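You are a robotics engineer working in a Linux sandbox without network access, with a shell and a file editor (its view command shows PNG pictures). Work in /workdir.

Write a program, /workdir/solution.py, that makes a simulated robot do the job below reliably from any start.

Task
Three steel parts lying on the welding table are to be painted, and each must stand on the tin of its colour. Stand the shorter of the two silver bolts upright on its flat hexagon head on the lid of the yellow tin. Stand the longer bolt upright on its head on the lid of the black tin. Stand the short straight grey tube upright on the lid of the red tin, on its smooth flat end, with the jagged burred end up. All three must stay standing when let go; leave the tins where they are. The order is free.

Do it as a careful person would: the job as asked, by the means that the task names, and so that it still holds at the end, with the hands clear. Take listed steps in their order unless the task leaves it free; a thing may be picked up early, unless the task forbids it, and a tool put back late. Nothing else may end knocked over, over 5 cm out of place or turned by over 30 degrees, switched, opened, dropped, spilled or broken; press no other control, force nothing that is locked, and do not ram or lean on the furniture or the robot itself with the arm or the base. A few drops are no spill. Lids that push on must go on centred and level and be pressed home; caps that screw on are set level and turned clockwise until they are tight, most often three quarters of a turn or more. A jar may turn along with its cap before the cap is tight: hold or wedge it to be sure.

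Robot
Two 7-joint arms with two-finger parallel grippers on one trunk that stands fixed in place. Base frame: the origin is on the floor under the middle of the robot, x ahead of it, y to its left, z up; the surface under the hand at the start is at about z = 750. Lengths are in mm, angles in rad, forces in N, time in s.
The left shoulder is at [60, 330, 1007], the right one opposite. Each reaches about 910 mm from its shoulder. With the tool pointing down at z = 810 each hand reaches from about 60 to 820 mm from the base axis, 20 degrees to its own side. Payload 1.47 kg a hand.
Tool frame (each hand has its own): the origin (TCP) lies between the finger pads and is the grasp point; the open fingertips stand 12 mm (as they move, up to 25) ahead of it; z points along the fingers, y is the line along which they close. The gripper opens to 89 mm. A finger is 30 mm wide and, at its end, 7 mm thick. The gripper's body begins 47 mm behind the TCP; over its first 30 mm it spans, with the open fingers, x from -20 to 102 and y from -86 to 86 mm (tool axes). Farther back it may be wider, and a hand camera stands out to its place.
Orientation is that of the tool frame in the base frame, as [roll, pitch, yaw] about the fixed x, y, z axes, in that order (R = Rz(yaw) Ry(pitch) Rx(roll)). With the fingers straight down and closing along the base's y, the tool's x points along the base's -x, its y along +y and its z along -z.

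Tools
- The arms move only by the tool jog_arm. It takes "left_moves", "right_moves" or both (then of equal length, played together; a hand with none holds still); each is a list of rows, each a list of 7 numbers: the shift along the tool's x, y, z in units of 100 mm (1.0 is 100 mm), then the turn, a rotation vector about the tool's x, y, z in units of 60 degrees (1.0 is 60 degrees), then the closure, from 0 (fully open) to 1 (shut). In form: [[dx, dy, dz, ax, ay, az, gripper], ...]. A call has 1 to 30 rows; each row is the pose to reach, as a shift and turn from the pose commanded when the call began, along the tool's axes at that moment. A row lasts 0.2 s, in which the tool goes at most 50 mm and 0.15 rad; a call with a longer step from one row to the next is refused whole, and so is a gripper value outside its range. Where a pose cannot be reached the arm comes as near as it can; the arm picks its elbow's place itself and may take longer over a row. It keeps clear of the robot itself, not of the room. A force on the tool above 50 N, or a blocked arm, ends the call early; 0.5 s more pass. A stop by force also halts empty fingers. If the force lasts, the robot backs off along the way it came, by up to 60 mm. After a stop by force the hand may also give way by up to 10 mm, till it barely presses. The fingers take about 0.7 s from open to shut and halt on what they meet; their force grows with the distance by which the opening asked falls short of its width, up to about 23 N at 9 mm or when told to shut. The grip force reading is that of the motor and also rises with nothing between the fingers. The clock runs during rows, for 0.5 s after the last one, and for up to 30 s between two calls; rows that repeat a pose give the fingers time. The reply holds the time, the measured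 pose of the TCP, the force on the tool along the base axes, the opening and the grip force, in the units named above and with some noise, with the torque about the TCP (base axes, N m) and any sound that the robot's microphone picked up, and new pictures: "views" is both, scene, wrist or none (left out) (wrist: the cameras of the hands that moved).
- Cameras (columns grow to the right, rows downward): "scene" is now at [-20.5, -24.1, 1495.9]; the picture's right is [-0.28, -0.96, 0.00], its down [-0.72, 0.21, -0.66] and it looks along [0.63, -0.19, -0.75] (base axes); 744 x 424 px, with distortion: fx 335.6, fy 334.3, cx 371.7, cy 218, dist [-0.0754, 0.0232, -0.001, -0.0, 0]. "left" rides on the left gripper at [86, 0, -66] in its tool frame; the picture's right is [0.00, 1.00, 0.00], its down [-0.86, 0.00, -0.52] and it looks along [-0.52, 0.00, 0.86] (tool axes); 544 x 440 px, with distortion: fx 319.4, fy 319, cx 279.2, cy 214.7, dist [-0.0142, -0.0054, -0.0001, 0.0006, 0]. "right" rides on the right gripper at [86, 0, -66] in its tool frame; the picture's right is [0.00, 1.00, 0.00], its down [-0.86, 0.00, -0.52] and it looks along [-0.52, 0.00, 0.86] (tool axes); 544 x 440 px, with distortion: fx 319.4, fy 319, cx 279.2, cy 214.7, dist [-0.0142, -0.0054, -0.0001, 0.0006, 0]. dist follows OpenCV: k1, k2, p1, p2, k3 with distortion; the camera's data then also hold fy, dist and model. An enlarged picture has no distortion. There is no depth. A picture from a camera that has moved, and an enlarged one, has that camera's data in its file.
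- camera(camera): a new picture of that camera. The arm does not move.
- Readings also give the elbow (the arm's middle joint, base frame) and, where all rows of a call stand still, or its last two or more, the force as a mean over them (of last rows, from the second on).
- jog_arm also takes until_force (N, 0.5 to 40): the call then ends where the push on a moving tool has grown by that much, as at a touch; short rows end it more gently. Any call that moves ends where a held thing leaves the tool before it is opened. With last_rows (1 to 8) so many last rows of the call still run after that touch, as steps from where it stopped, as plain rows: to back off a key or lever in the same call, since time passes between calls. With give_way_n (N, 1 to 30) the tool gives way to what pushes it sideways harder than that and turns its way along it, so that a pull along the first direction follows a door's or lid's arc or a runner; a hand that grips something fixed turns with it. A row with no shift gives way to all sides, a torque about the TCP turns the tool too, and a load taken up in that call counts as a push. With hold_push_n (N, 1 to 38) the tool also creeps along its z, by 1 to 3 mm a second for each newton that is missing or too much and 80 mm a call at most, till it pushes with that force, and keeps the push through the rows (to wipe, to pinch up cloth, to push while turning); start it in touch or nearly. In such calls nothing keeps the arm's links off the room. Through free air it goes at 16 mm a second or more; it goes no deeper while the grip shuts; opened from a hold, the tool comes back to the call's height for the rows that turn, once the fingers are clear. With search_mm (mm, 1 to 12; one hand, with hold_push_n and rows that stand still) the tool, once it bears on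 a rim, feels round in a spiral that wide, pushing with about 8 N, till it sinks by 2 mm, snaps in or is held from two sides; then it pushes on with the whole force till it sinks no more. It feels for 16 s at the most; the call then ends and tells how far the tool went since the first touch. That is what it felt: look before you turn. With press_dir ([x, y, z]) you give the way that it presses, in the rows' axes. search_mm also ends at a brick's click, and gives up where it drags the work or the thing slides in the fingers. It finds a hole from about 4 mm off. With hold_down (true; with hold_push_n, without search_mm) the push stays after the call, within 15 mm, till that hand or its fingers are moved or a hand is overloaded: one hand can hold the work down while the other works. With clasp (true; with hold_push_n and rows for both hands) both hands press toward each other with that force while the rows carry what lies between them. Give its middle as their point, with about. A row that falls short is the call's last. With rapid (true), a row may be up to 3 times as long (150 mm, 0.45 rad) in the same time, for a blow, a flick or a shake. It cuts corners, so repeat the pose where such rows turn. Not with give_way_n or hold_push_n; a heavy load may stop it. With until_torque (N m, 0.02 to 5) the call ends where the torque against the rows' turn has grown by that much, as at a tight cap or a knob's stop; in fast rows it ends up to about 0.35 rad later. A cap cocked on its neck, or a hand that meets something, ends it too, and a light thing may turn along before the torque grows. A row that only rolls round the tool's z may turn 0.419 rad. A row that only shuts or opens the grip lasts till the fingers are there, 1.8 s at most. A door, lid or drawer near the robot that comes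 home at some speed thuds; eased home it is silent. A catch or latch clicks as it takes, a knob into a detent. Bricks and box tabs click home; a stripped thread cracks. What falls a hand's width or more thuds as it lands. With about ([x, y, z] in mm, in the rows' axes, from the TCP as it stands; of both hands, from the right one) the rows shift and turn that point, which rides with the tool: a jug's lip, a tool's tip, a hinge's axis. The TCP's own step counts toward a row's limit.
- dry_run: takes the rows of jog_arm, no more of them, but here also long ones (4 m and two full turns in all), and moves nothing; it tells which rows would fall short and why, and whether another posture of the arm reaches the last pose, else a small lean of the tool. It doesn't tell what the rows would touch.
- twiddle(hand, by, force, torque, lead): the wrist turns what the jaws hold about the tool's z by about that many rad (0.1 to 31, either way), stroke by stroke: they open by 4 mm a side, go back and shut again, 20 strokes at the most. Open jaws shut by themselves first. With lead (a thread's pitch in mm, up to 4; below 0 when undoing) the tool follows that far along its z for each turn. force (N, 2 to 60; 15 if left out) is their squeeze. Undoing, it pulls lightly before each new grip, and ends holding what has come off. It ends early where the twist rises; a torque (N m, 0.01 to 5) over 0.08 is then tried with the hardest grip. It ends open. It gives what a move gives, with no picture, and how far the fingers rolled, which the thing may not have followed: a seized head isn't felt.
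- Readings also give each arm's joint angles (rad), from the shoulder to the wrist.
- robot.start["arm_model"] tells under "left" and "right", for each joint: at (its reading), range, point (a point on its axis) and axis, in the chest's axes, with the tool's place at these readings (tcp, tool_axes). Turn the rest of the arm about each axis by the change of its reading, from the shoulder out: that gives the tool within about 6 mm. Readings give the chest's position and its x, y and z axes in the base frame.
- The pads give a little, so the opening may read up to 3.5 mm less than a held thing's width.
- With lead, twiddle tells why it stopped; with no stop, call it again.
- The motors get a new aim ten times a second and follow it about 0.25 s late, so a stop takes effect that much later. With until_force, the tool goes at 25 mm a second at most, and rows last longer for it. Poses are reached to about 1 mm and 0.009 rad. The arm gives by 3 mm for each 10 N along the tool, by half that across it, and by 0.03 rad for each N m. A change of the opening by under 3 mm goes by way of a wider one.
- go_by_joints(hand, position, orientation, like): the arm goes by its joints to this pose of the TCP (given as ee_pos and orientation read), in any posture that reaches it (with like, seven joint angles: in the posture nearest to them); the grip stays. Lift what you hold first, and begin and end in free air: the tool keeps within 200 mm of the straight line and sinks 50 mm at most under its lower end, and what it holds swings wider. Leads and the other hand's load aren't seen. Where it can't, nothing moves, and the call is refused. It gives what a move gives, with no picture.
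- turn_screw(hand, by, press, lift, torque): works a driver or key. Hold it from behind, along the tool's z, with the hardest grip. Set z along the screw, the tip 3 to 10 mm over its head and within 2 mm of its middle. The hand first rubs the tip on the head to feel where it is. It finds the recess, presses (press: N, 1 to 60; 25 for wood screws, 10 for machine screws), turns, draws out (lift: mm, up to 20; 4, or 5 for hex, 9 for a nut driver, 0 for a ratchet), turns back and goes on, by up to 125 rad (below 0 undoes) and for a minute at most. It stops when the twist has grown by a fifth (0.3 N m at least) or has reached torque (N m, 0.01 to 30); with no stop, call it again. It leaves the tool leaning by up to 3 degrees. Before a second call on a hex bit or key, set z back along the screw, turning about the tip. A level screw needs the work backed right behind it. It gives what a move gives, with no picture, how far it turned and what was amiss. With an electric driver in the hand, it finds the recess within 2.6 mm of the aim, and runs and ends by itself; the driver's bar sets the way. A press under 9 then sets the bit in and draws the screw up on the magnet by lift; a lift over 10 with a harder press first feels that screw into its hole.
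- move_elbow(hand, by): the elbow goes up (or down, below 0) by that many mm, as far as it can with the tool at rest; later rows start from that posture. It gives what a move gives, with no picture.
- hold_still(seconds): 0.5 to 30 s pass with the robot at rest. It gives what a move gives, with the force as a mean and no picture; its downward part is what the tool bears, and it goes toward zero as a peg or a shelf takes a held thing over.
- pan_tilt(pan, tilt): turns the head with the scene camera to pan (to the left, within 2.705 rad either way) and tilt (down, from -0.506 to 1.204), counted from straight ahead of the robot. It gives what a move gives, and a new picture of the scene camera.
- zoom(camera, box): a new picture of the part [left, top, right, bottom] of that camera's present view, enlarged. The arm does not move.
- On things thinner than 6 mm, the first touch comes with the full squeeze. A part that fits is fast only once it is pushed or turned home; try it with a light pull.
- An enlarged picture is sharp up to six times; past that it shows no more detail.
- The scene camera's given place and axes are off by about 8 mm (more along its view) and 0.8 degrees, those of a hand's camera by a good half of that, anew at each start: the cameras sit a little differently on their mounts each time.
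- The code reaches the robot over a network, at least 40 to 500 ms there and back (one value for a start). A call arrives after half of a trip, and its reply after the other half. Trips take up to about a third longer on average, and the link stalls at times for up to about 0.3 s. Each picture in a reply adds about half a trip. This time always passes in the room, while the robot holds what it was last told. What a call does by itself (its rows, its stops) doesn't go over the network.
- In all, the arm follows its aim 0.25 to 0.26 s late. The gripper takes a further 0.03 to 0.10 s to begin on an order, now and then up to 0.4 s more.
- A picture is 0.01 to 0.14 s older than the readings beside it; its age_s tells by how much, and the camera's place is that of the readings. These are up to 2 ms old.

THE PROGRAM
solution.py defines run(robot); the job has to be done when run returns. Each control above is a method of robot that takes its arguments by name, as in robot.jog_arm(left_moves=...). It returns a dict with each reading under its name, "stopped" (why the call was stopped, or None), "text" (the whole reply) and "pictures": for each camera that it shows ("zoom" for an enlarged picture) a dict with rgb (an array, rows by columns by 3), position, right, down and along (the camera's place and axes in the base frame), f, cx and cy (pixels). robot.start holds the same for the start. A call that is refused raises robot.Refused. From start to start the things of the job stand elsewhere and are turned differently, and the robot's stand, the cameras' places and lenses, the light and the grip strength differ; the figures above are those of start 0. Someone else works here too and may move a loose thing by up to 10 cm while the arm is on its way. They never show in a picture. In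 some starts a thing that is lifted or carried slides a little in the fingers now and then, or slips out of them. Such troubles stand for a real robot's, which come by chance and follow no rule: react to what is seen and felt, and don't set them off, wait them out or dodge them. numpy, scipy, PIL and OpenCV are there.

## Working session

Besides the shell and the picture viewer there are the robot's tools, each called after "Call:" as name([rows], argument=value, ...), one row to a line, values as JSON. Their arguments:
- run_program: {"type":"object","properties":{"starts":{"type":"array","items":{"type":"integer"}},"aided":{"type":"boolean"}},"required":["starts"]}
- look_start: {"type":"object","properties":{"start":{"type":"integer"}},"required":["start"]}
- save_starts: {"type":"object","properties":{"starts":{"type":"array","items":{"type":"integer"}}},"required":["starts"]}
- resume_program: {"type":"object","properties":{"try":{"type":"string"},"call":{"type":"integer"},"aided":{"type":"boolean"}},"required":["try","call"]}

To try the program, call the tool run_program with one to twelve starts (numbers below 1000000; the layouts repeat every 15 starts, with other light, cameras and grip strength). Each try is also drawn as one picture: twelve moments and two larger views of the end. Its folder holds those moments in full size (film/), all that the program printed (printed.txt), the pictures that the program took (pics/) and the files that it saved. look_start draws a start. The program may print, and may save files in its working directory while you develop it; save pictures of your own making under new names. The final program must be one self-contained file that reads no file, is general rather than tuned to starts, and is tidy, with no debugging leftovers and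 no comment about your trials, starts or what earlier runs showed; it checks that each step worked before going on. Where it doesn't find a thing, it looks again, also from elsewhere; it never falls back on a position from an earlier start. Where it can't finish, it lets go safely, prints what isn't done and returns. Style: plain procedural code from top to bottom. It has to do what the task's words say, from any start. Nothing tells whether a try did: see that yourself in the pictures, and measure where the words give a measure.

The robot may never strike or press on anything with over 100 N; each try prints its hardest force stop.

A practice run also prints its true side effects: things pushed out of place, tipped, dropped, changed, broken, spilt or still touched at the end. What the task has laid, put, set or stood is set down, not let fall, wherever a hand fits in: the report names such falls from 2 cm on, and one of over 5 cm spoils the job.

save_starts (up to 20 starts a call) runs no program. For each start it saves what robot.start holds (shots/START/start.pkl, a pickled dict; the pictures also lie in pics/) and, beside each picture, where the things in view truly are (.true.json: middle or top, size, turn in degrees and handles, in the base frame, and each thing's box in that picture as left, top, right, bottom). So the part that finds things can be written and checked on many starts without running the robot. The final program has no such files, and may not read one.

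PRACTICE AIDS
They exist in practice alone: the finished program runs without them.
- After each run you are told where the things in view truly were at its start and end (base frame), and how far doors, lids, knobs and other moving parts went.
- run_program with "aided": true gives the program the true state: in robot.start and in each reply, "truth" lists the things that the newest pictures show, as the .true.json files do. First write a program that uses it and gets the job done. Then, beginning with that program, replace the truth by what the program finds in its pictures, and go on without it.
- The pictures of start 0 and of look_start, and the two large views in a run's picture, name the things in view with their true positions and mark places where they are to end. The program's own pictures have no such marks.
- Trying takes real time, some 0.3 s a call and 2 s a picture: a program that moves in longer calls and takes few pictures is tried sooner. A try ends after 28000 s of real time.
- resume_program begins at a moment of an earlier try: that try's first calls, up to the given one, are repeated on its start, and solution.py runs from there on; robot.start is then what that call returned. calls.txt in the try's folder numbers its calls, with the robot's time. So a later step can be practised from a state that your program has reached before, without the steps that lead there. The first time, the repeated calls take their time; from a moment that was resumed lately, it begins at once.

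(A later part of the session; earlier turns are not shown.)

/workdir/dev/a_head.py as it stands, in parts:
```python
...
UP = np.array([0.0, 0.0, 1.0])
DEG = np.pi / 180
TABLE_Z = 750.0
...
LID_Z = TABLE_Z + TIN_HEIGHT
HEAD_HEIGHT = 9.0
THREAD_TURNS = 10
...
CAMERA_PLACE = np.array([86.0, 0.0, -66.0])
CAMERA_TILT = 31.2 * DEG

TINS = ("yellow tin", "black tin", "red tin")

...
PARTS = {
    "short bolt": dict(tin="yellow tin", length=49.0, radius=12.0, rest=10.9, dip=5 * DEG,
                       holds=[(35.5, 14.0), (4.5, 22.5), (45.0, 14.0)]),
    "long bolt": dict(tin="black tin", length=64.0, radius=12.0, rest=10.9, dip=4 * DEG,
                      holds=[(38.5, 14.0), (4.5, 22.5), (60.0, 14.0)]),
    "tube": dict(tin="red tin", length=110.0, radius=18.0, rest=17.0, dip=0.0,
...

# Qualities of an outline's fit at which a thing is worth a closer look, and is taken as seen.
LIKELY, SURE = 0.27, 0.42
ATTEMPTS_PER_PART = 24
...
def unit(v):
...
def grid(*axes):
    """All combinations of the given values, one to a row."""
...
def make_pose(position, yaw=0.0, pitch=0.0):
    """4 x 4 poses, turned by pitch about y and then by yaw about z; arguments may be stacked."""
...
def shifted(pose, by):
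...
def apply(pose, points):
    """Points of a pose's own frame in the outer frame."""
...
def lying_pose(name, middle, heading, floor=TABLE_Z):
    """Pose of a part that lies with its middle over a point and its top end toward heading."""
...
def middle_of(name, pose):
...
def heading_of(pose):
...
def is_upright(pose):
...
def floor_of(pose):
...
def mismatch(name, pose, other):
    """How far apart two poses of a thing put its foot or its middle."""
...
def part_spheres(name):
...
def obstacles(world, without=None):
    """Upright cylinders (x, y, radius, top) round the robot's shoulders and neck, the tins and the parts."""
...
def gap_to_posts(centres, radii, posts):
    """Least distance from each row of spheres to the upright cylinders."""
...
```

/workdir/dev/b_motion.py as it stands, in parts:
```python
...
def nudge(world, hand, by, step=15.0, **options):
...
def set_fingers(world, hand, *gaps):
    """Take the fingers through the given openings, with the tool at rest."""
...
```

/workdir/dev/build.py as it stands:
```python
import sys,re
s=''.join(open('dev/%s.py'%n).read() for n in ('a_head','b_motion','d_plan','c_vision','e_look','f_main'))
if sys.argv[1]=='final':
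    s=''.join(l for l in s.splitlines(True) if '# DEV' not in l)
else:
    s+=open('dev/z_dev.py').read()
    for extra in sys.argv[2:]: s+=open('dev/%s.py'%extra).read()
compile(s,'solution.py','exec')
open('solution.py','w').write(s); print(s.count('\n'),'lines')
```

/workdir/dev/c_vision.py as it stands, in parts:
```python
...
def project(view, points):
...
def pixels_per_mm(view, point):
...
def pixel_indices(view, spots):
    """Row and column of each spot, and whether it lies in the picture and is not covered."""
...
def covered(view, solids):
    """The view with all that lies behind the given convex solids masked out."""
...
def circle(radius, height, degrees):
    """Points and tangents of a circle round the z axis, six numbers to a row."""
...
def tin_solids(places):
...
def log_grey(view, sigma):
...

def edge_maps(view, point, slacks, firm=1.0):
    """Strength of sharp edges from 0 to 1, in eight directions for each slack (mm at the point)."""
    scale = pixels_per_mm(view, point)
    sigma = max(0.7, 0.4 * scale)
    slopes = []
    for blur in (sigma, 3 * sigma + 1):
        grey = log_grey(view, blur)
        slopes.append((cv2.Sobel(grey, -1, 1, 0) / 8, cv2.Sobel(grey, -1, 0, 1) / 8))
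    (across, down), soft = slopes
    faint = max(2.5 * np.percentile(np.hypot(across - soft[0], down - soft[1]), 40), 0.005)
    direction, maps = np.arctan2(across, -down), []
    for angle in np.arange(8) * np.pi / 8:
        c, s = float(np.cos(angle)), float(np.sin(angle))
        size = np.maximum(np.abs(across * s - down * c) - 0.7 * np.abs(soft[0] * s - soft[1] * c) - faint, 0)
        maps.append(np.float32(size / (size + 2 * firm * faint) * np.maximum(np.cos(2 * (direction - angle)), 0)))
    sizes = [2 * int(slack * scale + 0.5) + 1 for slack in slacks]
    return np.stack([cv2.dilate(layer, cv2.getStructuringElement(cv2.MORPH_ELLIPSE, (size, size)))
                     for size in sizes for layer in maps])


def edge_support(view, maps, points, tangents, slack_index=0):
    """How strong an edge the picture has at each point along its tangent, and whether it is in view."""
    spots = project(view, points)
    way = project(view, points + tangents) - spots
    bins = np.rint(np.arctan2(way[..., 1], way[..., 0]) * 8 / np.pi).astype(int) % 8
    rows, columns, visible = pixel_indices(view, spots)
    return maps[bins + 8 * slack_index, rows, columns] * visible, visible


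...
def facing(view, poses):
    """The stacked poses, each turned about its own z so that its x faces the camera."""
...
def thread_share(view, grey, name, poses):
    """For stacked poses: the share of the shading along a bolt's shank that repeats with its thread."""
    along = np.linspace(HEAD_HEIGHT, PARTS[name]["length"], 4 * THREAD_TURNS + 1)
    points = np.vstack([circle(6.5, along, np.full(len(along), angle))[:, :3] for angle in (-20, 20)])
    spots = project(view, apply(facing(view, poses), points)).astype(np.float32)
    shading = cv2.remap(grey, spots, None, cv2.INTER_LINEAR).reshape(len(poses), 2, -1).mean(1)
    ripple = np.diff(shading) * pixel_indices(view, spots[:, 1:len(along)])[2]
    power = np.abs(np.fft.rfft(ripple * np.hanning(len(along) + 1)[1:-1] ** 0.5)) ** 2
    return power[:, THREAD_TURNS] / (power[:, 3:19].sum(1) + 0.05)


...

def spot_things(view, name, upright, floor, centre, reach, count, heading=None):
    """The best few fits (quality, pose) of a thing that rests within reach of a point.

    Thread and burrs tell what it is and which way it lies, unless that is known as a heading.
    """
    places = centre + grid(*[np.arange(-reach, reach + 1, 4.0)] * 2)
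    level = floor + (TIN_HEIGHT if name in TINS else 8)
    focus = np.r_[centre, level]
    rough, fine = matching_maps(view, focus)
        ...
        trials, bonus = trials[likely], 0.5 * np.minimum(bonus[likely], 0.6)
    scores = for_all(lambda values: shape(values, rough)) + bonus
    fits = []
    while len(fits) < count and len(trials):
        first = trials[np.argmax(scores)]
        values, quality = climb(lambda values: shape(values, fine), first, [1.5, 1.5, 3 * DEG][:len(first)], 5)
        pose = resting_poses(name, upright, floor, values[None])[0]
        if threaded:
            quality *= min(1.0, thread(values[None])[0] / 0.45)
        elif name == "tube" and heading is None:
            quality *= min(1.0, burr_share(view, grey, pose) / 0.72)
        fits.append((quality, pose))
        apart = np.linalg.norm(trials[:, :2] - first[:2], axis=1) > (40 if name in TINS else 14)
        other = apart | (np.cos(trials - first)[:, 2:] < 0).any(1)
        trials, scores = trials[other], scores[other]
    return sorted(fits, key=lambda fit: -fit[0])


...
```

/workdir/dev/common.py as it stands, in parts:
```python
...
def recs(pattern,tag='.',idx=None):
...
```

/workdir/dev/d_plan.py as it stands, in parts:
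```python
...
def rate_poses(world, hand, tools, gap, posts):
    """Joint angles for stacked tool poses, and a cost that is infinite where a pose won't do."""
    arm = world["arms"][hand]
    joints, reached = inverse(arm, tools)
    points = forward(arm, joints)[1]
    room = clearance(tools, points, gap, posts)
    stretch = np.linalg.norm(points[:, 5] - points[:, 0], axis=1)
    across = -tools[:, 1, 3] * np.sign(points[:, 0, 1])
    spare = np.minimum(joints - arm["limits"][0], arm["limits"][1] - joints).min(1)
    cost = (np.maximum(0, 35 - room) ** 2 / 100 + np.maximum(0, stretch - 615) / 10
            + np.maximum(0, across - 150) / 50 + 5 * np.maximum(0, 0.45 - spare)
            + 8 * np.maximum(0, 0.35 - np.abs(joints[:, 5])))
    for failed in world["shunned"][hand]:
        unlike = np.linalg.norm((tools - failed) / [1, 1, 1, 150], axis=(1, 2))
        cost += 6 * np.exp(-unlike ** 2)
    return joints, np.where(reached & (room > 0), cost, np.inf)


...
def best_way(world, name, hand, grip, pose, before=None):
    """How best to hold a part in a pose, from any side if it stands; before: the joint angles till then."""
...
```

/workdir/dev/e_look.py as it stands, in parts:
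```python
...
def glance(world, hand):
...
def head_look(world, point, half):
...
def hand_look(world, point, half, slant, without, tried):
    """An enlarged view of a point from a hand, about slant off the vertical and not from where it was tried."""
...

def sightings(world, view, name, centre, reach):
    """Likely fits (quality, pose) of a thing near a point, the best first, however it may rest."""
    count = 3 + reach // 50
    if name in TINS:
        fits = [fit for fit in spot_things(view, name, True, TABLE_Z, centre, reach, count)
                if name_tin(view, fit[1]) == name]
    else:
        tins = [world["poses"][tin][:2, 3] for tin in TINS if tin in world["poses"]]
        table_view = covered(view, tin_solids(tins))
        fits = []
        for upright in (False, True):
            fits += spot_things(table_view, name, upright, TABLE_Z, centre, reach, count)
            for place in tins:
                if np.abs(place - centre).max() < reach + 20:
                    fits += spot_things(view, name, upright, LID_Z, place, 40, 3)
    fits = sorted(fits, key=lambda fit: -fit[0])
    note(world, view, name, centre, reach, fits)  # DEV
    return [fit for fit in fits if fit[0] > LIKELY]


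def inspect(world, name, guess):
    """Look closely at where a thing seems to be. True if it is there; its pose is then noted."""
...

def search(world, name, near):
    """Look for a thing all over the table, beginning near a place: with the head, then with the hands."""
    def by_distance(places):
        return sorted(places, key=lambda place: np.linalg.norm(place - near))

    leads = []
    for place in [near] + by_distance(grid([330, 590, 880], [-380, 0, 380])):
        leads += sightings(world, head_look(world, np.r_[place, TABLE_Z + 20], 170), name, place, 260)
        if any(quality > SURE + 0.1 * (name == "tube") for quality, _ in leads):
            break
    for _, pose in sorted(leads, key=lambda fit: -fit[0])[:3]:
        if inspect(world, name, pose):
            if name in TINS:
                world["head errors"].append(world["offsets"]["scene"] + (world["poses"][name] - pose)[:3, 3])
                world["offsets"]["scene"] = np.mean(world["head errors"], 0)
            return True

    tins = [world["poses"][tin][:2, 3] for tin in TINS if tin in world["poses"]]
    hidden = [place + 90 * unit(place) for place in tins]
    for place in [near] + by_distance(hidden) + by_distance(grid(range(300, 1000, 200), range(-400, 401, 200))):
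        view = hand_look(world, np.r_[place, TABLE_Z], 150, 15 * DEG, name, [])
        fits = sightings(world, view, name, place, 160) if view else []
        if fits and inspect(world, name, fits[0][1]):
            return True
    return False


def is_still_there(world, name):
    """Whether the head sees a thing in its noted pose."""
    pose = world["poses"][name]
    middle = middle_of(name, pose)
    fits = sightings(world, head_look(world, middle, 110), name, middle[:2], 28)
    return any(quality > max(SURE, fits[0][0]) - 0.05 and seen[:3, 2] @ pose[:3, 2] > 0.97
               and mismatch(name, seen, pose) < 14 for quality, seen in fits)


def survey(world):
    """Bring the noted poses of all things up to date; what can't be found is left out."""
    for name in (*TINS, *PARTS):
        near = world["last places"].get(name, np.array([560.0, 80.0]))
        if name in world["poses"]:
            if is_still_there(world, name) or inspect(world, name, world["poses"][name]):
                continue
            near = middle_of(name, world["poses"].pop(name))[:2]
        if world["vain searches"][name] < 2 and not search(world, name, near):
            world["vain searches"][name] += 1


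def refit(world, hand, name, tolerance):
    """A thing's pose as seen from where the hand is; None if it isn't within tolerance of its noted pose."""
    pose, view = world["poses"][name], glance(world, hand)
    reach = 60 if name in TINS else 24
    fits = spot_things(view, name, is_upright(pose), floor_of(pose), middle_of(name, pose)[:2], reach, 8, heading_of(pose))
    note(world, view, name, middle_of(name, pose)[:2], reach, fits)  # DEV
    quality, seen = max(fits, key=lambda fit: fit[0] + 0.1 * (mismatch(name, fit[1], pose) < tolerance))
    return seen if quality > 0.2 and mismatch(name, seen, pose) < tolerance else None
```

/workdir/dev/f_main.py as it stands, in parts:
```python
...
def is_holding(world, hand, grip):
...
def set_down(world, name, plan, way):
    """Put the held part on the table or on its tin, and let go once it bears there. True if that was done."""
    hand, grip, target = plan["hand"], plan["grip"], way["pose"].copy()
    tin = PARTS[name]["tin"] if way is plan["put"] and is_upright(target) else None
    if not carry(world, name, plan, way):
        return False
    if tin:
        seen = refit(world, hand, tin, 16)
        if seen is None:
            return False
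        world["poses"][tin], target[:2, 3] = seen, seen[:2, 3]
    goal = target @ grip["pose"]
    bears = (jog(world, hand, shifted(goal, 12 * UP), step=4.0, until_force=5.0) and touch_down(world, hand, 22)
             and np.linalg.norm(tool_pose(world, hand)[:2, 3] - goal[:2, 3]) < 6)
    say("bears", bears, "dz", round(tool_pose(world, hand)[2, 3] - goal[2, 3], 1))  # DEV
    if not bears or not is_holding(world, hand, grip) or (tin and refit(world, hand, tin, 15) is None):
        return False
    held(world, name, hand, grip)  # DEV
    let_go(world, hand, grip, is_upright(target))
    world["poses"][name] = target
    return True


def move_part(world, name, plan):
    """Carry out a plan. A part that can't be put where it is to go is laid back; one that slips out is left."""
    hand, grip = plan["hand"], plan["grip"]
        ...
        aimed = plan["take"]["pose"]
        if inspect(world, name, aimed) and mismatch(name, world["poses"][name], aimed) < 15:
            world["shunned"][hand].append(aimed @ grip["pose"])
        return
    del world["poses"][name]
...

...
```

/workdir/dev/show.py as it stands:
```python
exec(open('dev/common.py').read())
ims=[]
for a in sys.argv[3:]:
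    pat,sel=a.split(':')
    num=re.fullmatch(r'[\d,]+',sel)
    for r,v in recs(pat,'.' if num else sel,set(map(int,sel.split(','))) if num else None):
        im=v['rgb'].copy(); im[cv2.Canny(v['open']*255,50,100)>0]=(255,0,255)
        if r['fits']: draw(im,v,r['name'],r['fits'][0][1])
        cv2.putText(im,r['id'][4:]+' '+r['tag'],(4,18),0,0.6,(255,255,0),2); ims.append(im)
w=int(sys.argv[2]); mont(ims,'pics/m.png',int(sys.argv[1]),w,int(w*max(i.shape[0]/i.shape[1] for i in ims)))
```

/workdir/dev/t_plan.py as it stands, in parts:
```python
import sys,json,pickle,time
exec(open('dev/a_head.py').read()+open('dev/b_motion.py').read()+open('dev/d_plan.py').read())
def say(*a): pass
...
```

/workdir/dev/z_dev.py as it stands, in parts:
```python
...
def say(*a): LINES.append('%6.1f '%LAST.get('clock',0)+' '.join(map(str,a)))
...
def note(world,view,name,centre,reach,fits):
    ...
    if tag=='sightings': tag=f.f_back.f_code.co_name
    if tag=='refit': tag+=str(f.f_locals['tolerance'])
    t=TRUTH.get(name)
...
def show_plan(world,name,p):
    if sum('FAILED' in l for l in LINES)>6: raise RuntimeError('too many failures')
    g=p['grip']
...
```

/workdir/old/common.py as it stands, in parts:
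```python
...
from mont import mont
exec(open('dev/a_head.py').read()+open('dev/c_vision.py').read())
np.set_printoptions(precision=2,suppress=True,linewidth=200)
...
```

```bash
cd /workdir; python3 - <<'E'
def sub(f,a,b):
    s=open(f).read(); assert s.count(a)==1,(f,a,s.count(a)); open(f,'w').write(s.replace(a,b))
sub('dev/d_plan.py','''    stretch = np.linalg.norm(points[:, 5] - points[:, 0], axis=1)
''','''    lift = np.maximum(0, LID_Z + 60 - tools[:, 2, 3:]) * UP
    stretch = np.linalg.norm(points[:, 5] + lift - points[:, 0], axis=1)
''')
sub('dev/f_main.py','''    if not bears or not is_holding(world, hand, grip) or (tin and refit(world, hand, tin, 15) is None):
''','''    if not bears or not is_holding(world, hand, grip):
''')
E
cat > dev/t_lid.py <<'E'
exec(open('dev/common.py').read())
rng=np.random.default_rng(0); A=[];B=[]
for r,v in recs('00[67]*','refit16'):
    n=r['name']; p=r['poses'][n]; t=np.array(r['truth'][n]['centre'][:2])
    f=spot_things(v,n,True,750.,p[:2,3],60,8,0.)
    good=max([q for q,s in f if np.linalg.norm(s[:2,3]-t)<8]+[0]); bad=max([q for q,s in f if np.linalg.norm(s[:2,3]-t)>=8]+[0])
    A.append((good,bad,good-bad))
    for k in range(3):
        a=rng.uniform(0,6.28); c=t+rng.uniform(35,100)*np.array([np.cos(a),np.sin(a)])
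        f=spot_things(v,n,True,750.,c,60,8,0.)
        inn=max([q for q,s in f if np.linalg.norm(s[:2,3]-c)<16]+[-1]); out=max([q for q,s in f if np.linalg.norm(s[:2,3]-c)>=16]+[0])
        B.append(inn if inn+0.1>out else -1)
A=np.array(A); print(np.sort(A[:,0])[:10],np.sort(A[:,2])[:10]); print(len(B),np.sort(B)[-14:])
E
time python3 dev/t_lid.py
```

```text
[0.16 0.21 0.21 0.26 0.29 0.3  0.31 0.33 0.34 0.34] [0.02 0.06 0.1  0.1  0.12 0.15 0.16 0.16 0.16 0.17]
147 [0.06 0.06 0.09 0.09 0.1  0.1  0.11 0.12 0.13 0.14 0.15 0.15 0.22 0.24]
real	0m20.406s
user	0m17.980s
sys	0m1.460s
```

```bash
cd /workdir; cat > /tmp/v.py <<'E'
import sys
src=open('dev/t_lid.py').read()
c=open('dev/c_vision.py').read(); em=c[c.index('def edge_maps'):c.index('def edge_support')]
old="faint = max(2.5 * np.percentile(np.hypot(across - soft[0], down - soft[1]), 40), 0.005)"
V={'a':"faint = max(4.0 * np.percentile(np.hypot(across - soft[0], down - soft[1]), 15), 0.005)",
   'b':"faint = max(4.0 * np.percentile(np.hypot(across - soft[0], down - soft[1]), 15), 0.003)"}
first,rest=src.split('\n',1)
exec(first); exec(em.replace(old,V[sys.argv[1]])); exec(rest)
E
export OMP_NUM_THREADS=1 OPENBLAS_NUM_THREADS=1; python3 /tmp/v.py a; python3 /tmp/v.py b
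cat > /tmp/f.py <<'E'
exec(open('dev/common.py').read())
import collections; D=collections.defaultdict(list)
for r,v in recs('00[67]*'):
    scale=pixels_per_mm(v,np.r_[r['centre'],850 if r['name'] in TINS else 758]); sigma=max(.7,.4*scale); S=[]
    for b in (sigma,3*sigma+1):
        g=log_grey(v,b); S.append((cv2.Sobel(g,-1,1,0)/8,cv2.Sobel(g,-1,0,1)/8))
    m=np.hypot(S[0][0]-S[1][0],S[0][1]-S[1][1]); D[r['tag']].append(np.percentile(m,[15,40])*[4000,2500])
for k,a in D.items(): print(k,np.percentile(a,[0,50,100],axis=0).T.round(1).tolist())
E
python3 /tmp/f.py
```

```text
[0.34 0.37 0.4  0.41 0.42 0.42 0.44 0.47 0.47 0.47] [0.1  0.14 0.15 0.16 0.16 0.19 0.2  0.2  0.21 0.21]
147 [0.1  0.11 0.12 0.14 0.15 0.17 0.18 0.19 0.2  0.2  0.21 0.22 0.22 0.29]
[0.34 0.37 0.4  0.41 0.42 0.42 0.44 0.47 0.47 0.47] [0.1  0.14 0.15 0.16 0.16 0.19 0.2  0.2  0.21 0.21]
147 [0.1  0.11 0.12 0.14 0.15 0.17 0.18 0.19 0.2  0.2  0.21 0.22 0.22 0.29]
search [[4.3, 4.9, 6.2], [5.1, 5.8, 7.7]]
inspect [[2.8, 3.6, 4.6], [3.2, 4.3, 5.9]]
refit18 [[3.4, 4.2, 5.1], [3.9, 5.0, 6.3]]
refit8 [[2.6, 3.1, 4.2], [3.1, 3.8, 5.3]]
is_still_there [[2.8, 4.2, 6.4], [3.2, 5.0, 7.8]]
refit16 [[6.9, 8.7, 14.6], [11.2, 19.0, 36.5]]
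refit15 [[5.0, 6.9, 10.5], [9.2, 14.5, 24.5]]
```

```bash
cd /workdir; python3 - <<'E'
def sub(f,a,b):
    s=open(f).read(); assert s.count(a)==1,(f,a,s.count(a)); open(f,'w').write(s.replace(a,b))
sub('dev/c_vision.py','max(2.5 * np.percentile(np.hypot(across - soft[0], down - soft[1]), 40), 0.005)','max(4.5 * np.percentile(np.hypot(across - soft[0], down - soft[1]), 15), 0.005)')
f='dev/e_look.py'; s=open(f).read()
s=s[:s.index('def refit')]+'''def refit(world, hand, name, tolerance):
    """A thing's pose as seen from where the hand is; None if it isn't within tolerance of its noted pose.

    A part that a tin hides from there keeps its noted pose.
    """
    pose, view = world["poses"][name], glance(world, hand)
    if name in PARTS:
        sight_lines = np.linspace(apply(pose, part_spheres(name)[1:3, :3]), view["eye"], 30, axis=1)
        if gap_to_posts(sight_lines, np.zeros(30), obstacles(world, without=name)).min() < 3:
            return pose
    centre, reach = middle_of(name, pose)[:2], 60 if name in TINS else 24
    fits = spot_things(view, name, is_upright(pose), floor_of(pose), centre, reach, 8, heading_of(pose))
    note(world, view, name, centre, reach, fits)  # DEV
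    quality, seen = max(fits, key=lambda fit: fit[0] + 0.1 * (mismatch(name, fit[1], pose) < tolerance))
    return seen if quality > AS_EXPECTED and mismatch(name, seen, pose) < tolerance else None
'''
open(f,'w').write(s)
sub('dev/a_head.py','''# Qualities of an outline's fit at which a thing is worth a closer look, and is taken as seen.
LIKELY, SURE = 0.27, 0.42''','''# Qualities of an outline's fit: it confirms a known pose, is worth a closer look, or shows the thing.
AS_EXPECTED, LIKELY, SURE = 0.23, 0.27, 0.42''')
E
grep -E 'inspect.* (0\.[0-4][0-9]) \[' runs/00[67]*/log.txt | grep -E 'inspect \w+ (\w+ \w+|tube) 0\.[0-4]' | cut -c1-170; python3 dev/show.py 3 544 007_start44:83,84,85
```

```text
runs/007_start40/log.txt: 131.2 #30 inspect right short bolt 0.11 [395 -79] 176; 0.06 [399 -82] 29  TRUE [396 -72 759] yaw -90 tilt 95
runs/007_start40/log.txt: 133.7 #31 inspect right short bolt 0.19 [401 -81] -179; 0.11 [402 -76] 10  TRUE [396 -72 759] yaw -90 tilt 95
runs/007_start40/log.txt: 141.4 #36 inspect right short bolt 0.06 [400 -80] 30; 0.02 [415 -91] -73  TRUE [396 -72 759] yaw -90 tilt 95
runs/007_start40/log.txt: 144.8 #37 inspect right short bolt 0.08 [397 -81] 26; 0.02 [418 -90] 101  TRUE [396 -72 759] yaw -90 tilt 95
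runs/007_start44/log.txt:  65.5 #19 inspect left long bolt 0.35 [622  61] 10; 0.05 [618  62] -154  TRUE [630  63 759] yaw -89 tilt 93
runs/007_start44/log.txt:  67.9 #20 inspect left long bolt 0.17 [616  61] -160; 0.04 [623  40] up  TRUE [630  63 759] yaw -89 tilt 93
runs/007_start44/log.txt:  75.6 #26 inspect left long bolt 0.11 [609  56] 28; 0.03 [604  55] -147  TRUE [630  63 759] yaw -89 tilt 93
runs/007_start44/log.txt:  77.9 #27 inspect left long bolt 0.17 [616  62] -160; 0.17 [617  59] 11  TRUE [630  63 759] yaw -89 tilt 93
runs/007_start44/log.txt: 300.4 #83 inspect right short bolt 0.34 [ 624 -138] -112; 0.31 [ 619 -136] 66  TRUE [ 627 -139  759] yaw -31 tilt 95
runs/007_start44/log.txt: 303.5 #84 inspect right short bolt 0.38 [ 626 -140] -119; 0.21 [ 619 -151] 70  TRUE [ 627 -139  759] yaw -31 tilt 95
```

View /workdir/pics/m.png

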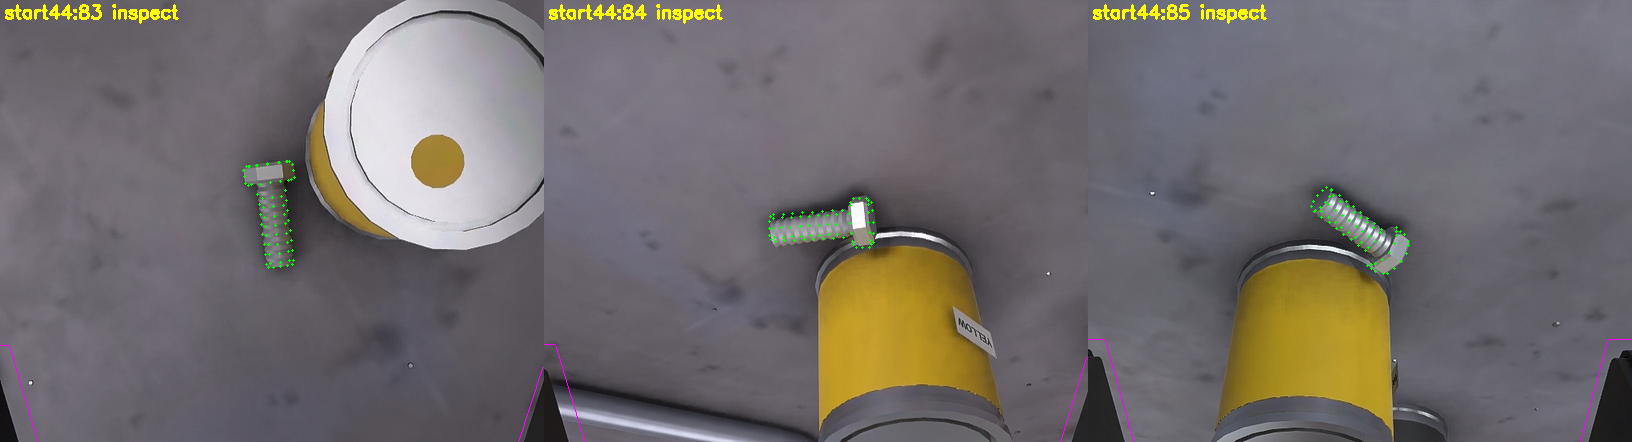

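```bash
cd /workdir; cat > /tmp/g.py <<'E'
exec(open('dev/common.py').read())
def power(view,name,pose):
    grey=log_grey(view,max(.4,.5*pixels_per_mm(view,pose[:3,3]))); poses=pose[None]
    along = np.linspace(HEAD_HEIGHT, PARTS[name]["length"], 4 * THREAD_TURNS + 1)
    points = np.vstack([circle(6.5, along, np.full(len(along), angle))[:, :3] for angle in (-20, 20)])
    spots = project(view, apply(facing(view, poses), points)).astype(np.float32)
    shading = cv2.remap(grey, spots, None, cv2.INTER_LINEAR).reshape(len(poses), 2, -1).mean(1)
    ripple = np.diff(shading) * pixel_indices(view, spots[:, 1:len(along)])[2]
    p = np.abs(np.fft.rfft(ripple * np.hanning(len(along) + 1)[1:-1] ** 0.5)) ** 2
    return p[0,10],p[0,3:19].sum()
G=[];B=[]
for r,v in recs('00[67]*','(inspect|search|still).* bolt'):
    n=r['name']; t=r['truth'].get(n)
    if not r['fits']: continue
    q,p=r['fits'][0]; a,b=power(v,n,p); sh=a/(b+.05)
    (G if t and np.linalg.norm(middle_of(n,p)[:2]-t['centre'][:2])<14 and q>.2 else B).append('%.2f shape %.2f P %.3f/%.3f %s %s %s'%(q,q/min(1,sh/.45),a,b,r['id'],r['tag'],n))
print(*sorted(G)[:16],sep='\n'); print(); print(*sorted(B)[::-1][:8],sep='\n')
E
python3 /tmp/g.py
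```

```text
0.29 shape 0.29 P 0.454/0.768 006_start0:41 search short bolt
0.34 shape 0.36 P 0.088/0.161 007_start34:21 search short bolt
0.34 shape 0.63 P 0.048/0.144 007_start44:83 inspect short bolt
0.35 shape 0.35 P 4.686/6.801 007_start44:19 inspect long bolt
0.38 shape 0.38 P 0.241/0.355 007_start34:15 search short bolt
0.38 shape 0.60 P 0.059/0.157 007_start44:84 inspect short bolt
0.39 shape 0.39 P 0.230/0.342 007_start34:14 search short bolt
0.42 shape 0.52 P 0.116/0.267 006_start9:40 search short bolt
0.43 shape 0.43 P 0.423/0.554 007_start38:19 search short bolt
0.43 shape 0.43 P 0.426/0.685 006_start5:11 search short bolt
0.46 shape 0.46 P 0.966/1.397 007_start37:10 search short bolt
0.46 shape 0.46 P 0.977/1.325 007_start44:11 search short bolt
0.47 shape 0.47 P 0.832/1.184 006_start1:10 search short bolt
0.47 shape 0.47 P 1.209/1.601 006_start0:13 search short bolt
0.48 shape 0.48 P 0.521/0.805 007_start41:11 search short bolt
0.48 shape 0.48 P 1.021/1.468 007_start37:29 search short bolt

0.19 shape 0.22 P 0.752/1.887 007_start40:31 inspect short bolt
0.17 shape 0.34 P 0.820/3.576 007_start44:20 inspect long bolt
0.17 shape 0.34 P 0.794/3.451 007_start44:27 inspect long bolt
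0.15 shape 0.21 P 0.364/1.043 007_start34:17 search short bolt
0.14 shape 0.29 P 0.236/1.061 007_start34:20 search short bolt
0.13 shape 0.24 P 0.117/0.419 006_start6:13 search short bolt
0.12 shape 0.26 P 0.142/0.642 007_start34:19 search short bolt
0.11 shape 0.31 P 0.113/0.671 007_start40:30 inspect short bolt
```

```bash
cd /workdir; sed -i 's/power\[:, 3:19\].sum(1) + 0.05)/power[:, 3:19].sum(1) + 0.02)/; s|thread(values\[None\])\[0\] / 0.45|thread(values[None])[0] / 0.38|' dev/c_vision.py; grep -n '0.02)\|0.38' dev/c_vision.py
cat > dev/t_reg.py <<'E'
exec(open('dev/common.py').read())
import collections; D=collections.defaultdict(list)
for r,v in recs(sys.argv[1],'(inspect|still).* (tube|.*bolt)|inspect|search.*bolt'):
    n=r['name']; t=r['truth'].get(n); w=dict(poses=r['poses'])
    if 'still' in r['tag'] and int(r['id'].split(':')[1])%3: continue
    for m in [n]+([{'short bolt':'long bolt','long bolt':'short bolt'}[n]] if 'bolt' in n and r['tag']!='search' else []):
        LIKELY=0; f=sightings(w,v,m,r['centre'],r['reach']); t=r['truth'].get(m)
        if f:
            ok=bool(t and np.linalg.norm(middle_of(m,f[0][1])[:2]-t['centre'][:2])<14)
            D[r['tag'],m.split()[-1],'other' if m!=n else '',ok].append((round(f[0][0],2),r['id'][9:]))
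for k in sorted(D): print(k,len(D[k]),sorted(D[k],reverse=not k[-1])[:7])
E
export OMP_NUM_THREADS=1 OPENBLAS_NUM_THREADS=1; time (python3 dev/t_reg.py '006*' > /tmp/r0.txt & python3 dev/t_reg.py '007*' > /tmp/r1.txt; wait); cat /tmp/r0.txt /tmp/r1.txt
```

```text
237:    return power[:, THREAD_TURNS] / (power[:, 3:19].sum(1) + 0.02)
308:            quality *= min(1.0, thread(values[None])[0] / 0.38)
('inspect', 'bolt', '', True) 26 [(0.55, '0:43'), (0.58, '12:13'), (0.58, '9:41'), (0.59, '0:16'), (0.61, '0:33'), (0.62, '3:68'), (0.62, '9:13')]
('inspect', 'bolt', 'other', False) 26 [(0.16, '9:24'), (0.14, '12:11'), (0.12, '3:85'), (0.12, '3:68'), (0.12, '3:12'), (0.12, '2:11'), (0.11, '1:11')]
('inspect', 'tin', '', True) 24 [(0.59, '6:12'), (0.63, '5:7'), (0.64, '5:5'), (0.65, '6:1'), (0.67, '3:9'), (0.67, '5:10'), (0.68, '0:12')]
('inspect', 'tube', '', True) 13 [(0.63, '12:36'), (0.67, '0:18'), (0.67, '12:17'), (0.67, '9:89'), (0.68, '2:15'), (0.68, '3:115'), (0.68, '6:19')]
('is_still_there', 'bolt', '', True) 31 [(0.52, '1:54'), (0.55, '5:42'), (0.55, '5:60'), (0.58, '12:33'), (0.58, '12:45'), (0.58, '3:123'), (0.59, '12:54')]
('is_still_there', 'bolt', 'other', False) 31 [(0.5, '6:63'), (0.39, '5:60'), (0.39, '5:42'), (0.37, '1:54'), (0.35, '0:81'), (0.35, '0:63'), (0.28, '3:123')]
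('is_still_there', 'tube', '', True) 12 [(0.57, '9:99'), (0.66, '3:78'), (0.66, '3:87'), (0.67, '3:51'), (0.69, '12:27'), (0.69, '6:45'), (0.7, '2:33')]
('search', 'bolt', '', False) 2 [(0.17, '6:13'), (0.12, '3:10')]
('search', 'bolt', '', True) 27 [(0.4, '0:41'), (0.43, '9:40'), (0.44, '5:11'), (0.47, '0:13'), (0.47, '1:10'), (0.49, '0:32'), (0.49, '2:10')]
('inspect', 'bolt', '', False) 1 [(0.13, '44:26')]
('inspect', 'bolt', '', True) 37 [(0.07, '40:36'), (0.1, '40:37'), (0.14, '40:30'), (0.2, '44:20'), (0.2, '44:27'), (0.22, '40:31'), (0.35, '44:19')]
('inspect', 'bolt', 'other', False) 38 [(0.28, '44:85'), (0.17, '44:19'), (0.15, '43:32'), (0.15, '40:31'), (0.14, '44:47'), (0.13, '43:41'), (0.13, '34:24')]
('inspect', 'tin', '', True) 21 [(0.6, '41:5'), (0.61, '43:5'), (0.62, '38:17'), (0.63, '40:9'), (0.64, '43:7'), (0.66, '40:3'), (0.66, '43:10')]
('inspect', 'tube', '', True) 8 [(0.65, '38:24'), (0.66, '37:15'), (0.7, '34:28'), (0.7, '37:77'), (0.7, '43:17'), (0.7, '44:16'), (0.71, '40:17')]
('is_still_there', 'bolt', '', True) 32 [(0.51, '41:54'), (0.55, '34:63'), (0.56, '43:69'), (0.56, '44:36'), (0.56, '44:45'), (0.56, '44:66'), (0.57, '43:51')]
('is_still_there', 'bolt', 'other', False) 32 [(0.41, '41:24'), (0.38, '43:51'), (0.37, '43:78'), (0.37, '43:69'), (0.35, '37:48'), (0.34, '37:66'), (0.3, '34:72')]
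('is_still_there', 'tube', '', True) 19 [(0.6, '44:87'), (0.6, '44:96'), (0.61, '43:81'), (0.62, '43:63'), (0.62, '43:72'), (0.65, '38:72'), (0.65, '38:81')]
('search', 'bolt', '', False) 9 [(0.23, '34:20'), (0.18, '34:17'), (0.15, '43:11'), (0.14, '38:18'), (0.14, '34:19'), (0.14, '34:16'), (0.13, '34:22')]
('search', 'bolt', '', True) 28 [(0.36, '34:21'), (0.39, '34:14'), (0.41, '34:15'), (0.43, '38:19'), (0.46, '44:11'), (0.47, '37:10'), (0.47, '37:29')]
real	2m52.164s
user	4m51.970s
sys	0m13.840s
```

```bash
cd /workdir; python3 - <<'E'
def sub(f,a,b):
    s=open(f).read(); assert s.count(a)==1,(f,a,s.count(a)); open(f,'w').write(s.replace(a,b))
f='dev/e_look.py'; s=open(f).read()
a=s.index('def search'); b=s.index('def is_still_there')
s=s[:a]+'''def nearest_first(places, near):
    return sorted(places, key=lambda place: np.linalg.norm(place - near))


def search_with_head(world, name, near):
    """Scan the table piece by piece and inspect what looks like the thing. True once it is found."""
    places = [near] + nearest_first(grid([330, 590, 880], [-380, 0, 380]), near)
    level = LID_Z - 20 if name in TINS else TABLE_Z + 20
    leads = []
    for place in places:
        leads += sightings(world, head_look(world, np.r_[place, level], 170), name, place, 260)
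        leads = best_first(leads)[:3]
        while leads and (leads[0][0] > SURE or place is places[-1]):
            _, pose = leads.pop(0)
            if inspect(world, name, pose):
                if name in TINS:
                    world["head errors"].append(world["offsets"]["scene"] + (world["poses"][name] - pose)[:3, 3])
                    world["offsets"]["scene"] = np.mean(world["head errors"], 0)
                return True
    return False


def search_with_hands(world, name, near):
    """Look from above: near a place, behind the tins, then all over the table. True once the thing is found."""
    hidden = [place + 90 * unit(place) for place in tin_places(world)]
    everywhere = grid(range(300, 1000, 200), range(-400, 401, 200))
    for place in [near] + nearest_first(hidden, near) + nearest_first(everywhere, near):
        view = hand_look(world, np.r_[place, TABLE_Z], 150, 15 * DEG, name, [])
        fits = sightings(world, view, name, place, 160) if view else []
        if fits and inspect(world, name, fits[0][1]):
            return True
    return False


'''+s[b:]
a=s.index('def survey'); b=s.index('def refit')
s=s[:a]+'''def forget(world, name):
    """Drop a thing's noted pose; the search for it will begin there."""
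    world["last places"][name] = middle_of(name, world["poses"].pop(name))[:2]


def survey(world):
    """Bring the noted poses of all things up to date; what can't be found is left out."""
    for name in (*TINS, *PARTS):
        if name in world["poses"] and not (is_still_there(world, name) or inspect(world, name, world["poses"][name])):
            forget(world, name)
        if name not in world["poses"] and world["vain searches"][name] < 2:
            near = world["last places"].get(name, MIDDLE_OF_REACH)
            if not (search_with_head(world, name, near) or search_with_hands(world, name, near)):
                world["vain searches"][name] += 1


'''+s[b:]
s=s.replace('''def sightings(''','''def tin_places(world):
    return [world["poses"][tin][:2, 3] for tin in TINS if tin in world["poses"]]


def sightings(''')
s=s.replace('''        tins = [world["poses"][tin][:2, 3] for tin in TINS if tin in world["poses"]]
        table_view = covered(view, tin_solids(tins))''','''        table_view = covered(view, tin_solids(tin_places(world)))''').replace('for place in tins:','for place in tin_places(world):')
s=s.replace('''    fits = sorted(fits, key=lambda fit: -fit[0])
    note(world, view, name, centre, reach, fits)  # DEV
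    return [fit for fit in fits if fit[0] > LIKELY]''','''    note(world, view, name, centre, reach, best_first(fits))  # DEV
    return best_first(fit for fit in fits if fit[0] > LIKELY)''')
open(f,'w').write(s)
sub('dev/c_vision.py','''    return sorted(fits, key=lambda fit: -fit[0])''','''    return best_first(fits)''')
sub('dev/c_vision.py','''def spot_things(''','''def best_first(fits):
    return sorted(fits, key=lambda fit: -fit[0])


def spot_things(''')
sub('dev/a_head.py','''CAMERA_TILT = 31.2 * DEG
''','''CAMERA_TILT = 31.2 * DEG
MIDDLE_OF_REACH = np.array([580.0, 0.0])
''')
sub('dev/f_main.py','''        if inspect(world, name, aimed) and mismatch(name, world["poses"][name], aimed) < 15:
''','''        if not inspect(world, name, aimed):
            forget(world, name)
        elif mismatch(name, world["poses"][name], aimed) < 15:
''')
sub('dev/z_dev.py',"    if tag=='refit':","    tag=tag.replace('_with','')\n    if tag=='refit':")
sub('dev/z_dev.py',">6: raise",">12: raise")
E
cat > dev/inject.py <<'E'


real_carry=carry; DONE=set(); RNG=np.random.default_rng()
def carry(world,name,plan,way):
    hand,grip=plan['hand'],plan['grip']
    if name in DONE or not is_upright(way['pose']): return real_carry(world,name,plan,way)
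    kind=RNG.choice(KINDS); way=dict(way)
    if kind=='near':
        d=(plan['take']['pose']-way['pose'])[:2,3]; a=np.arctan2(d[1],d[0])+RNG.uniform(-.9,.9)
        way['pose']=shifted(way['pose'],RNG.uniform(45,80)*np.array([np.cos(a),np.sin(a),0]))
    if kind=='table':
        w=best_way(world,name,hand,grip,make_pose([*middle_of(name,plan['take']['pose'])[:2],750]),plan['take']['joints'])
        if np.isfinite(w['cost']): way=w
    if kind=='lie':
        W=[best_way(world,name,hand,grip,lying_pose(name,way['pose'][:2,3],h,LID_Z),plan['take']['joints']) for h in RNG.uniform(0,6.3,6)]
        W=[w for w in W if w['cost']<6]
        if W: way=W[0]
    if not real_carry(world,name,plan,way): return False
    DONE.add(name); say('INJECT',kind,name); print('inject',kind,name)
    if kind in('low','table','lie'): nudge(world,hand,-(28 if kind=='low' else 35)*UP)
    set_fingers(world,hand,grip['width']+7,grip['opening'])
    return False
KINDS=['near','near','near','low','hover','table','lie']
E
python3 dev/build.py dev inject
```

```text
1288 lines
```

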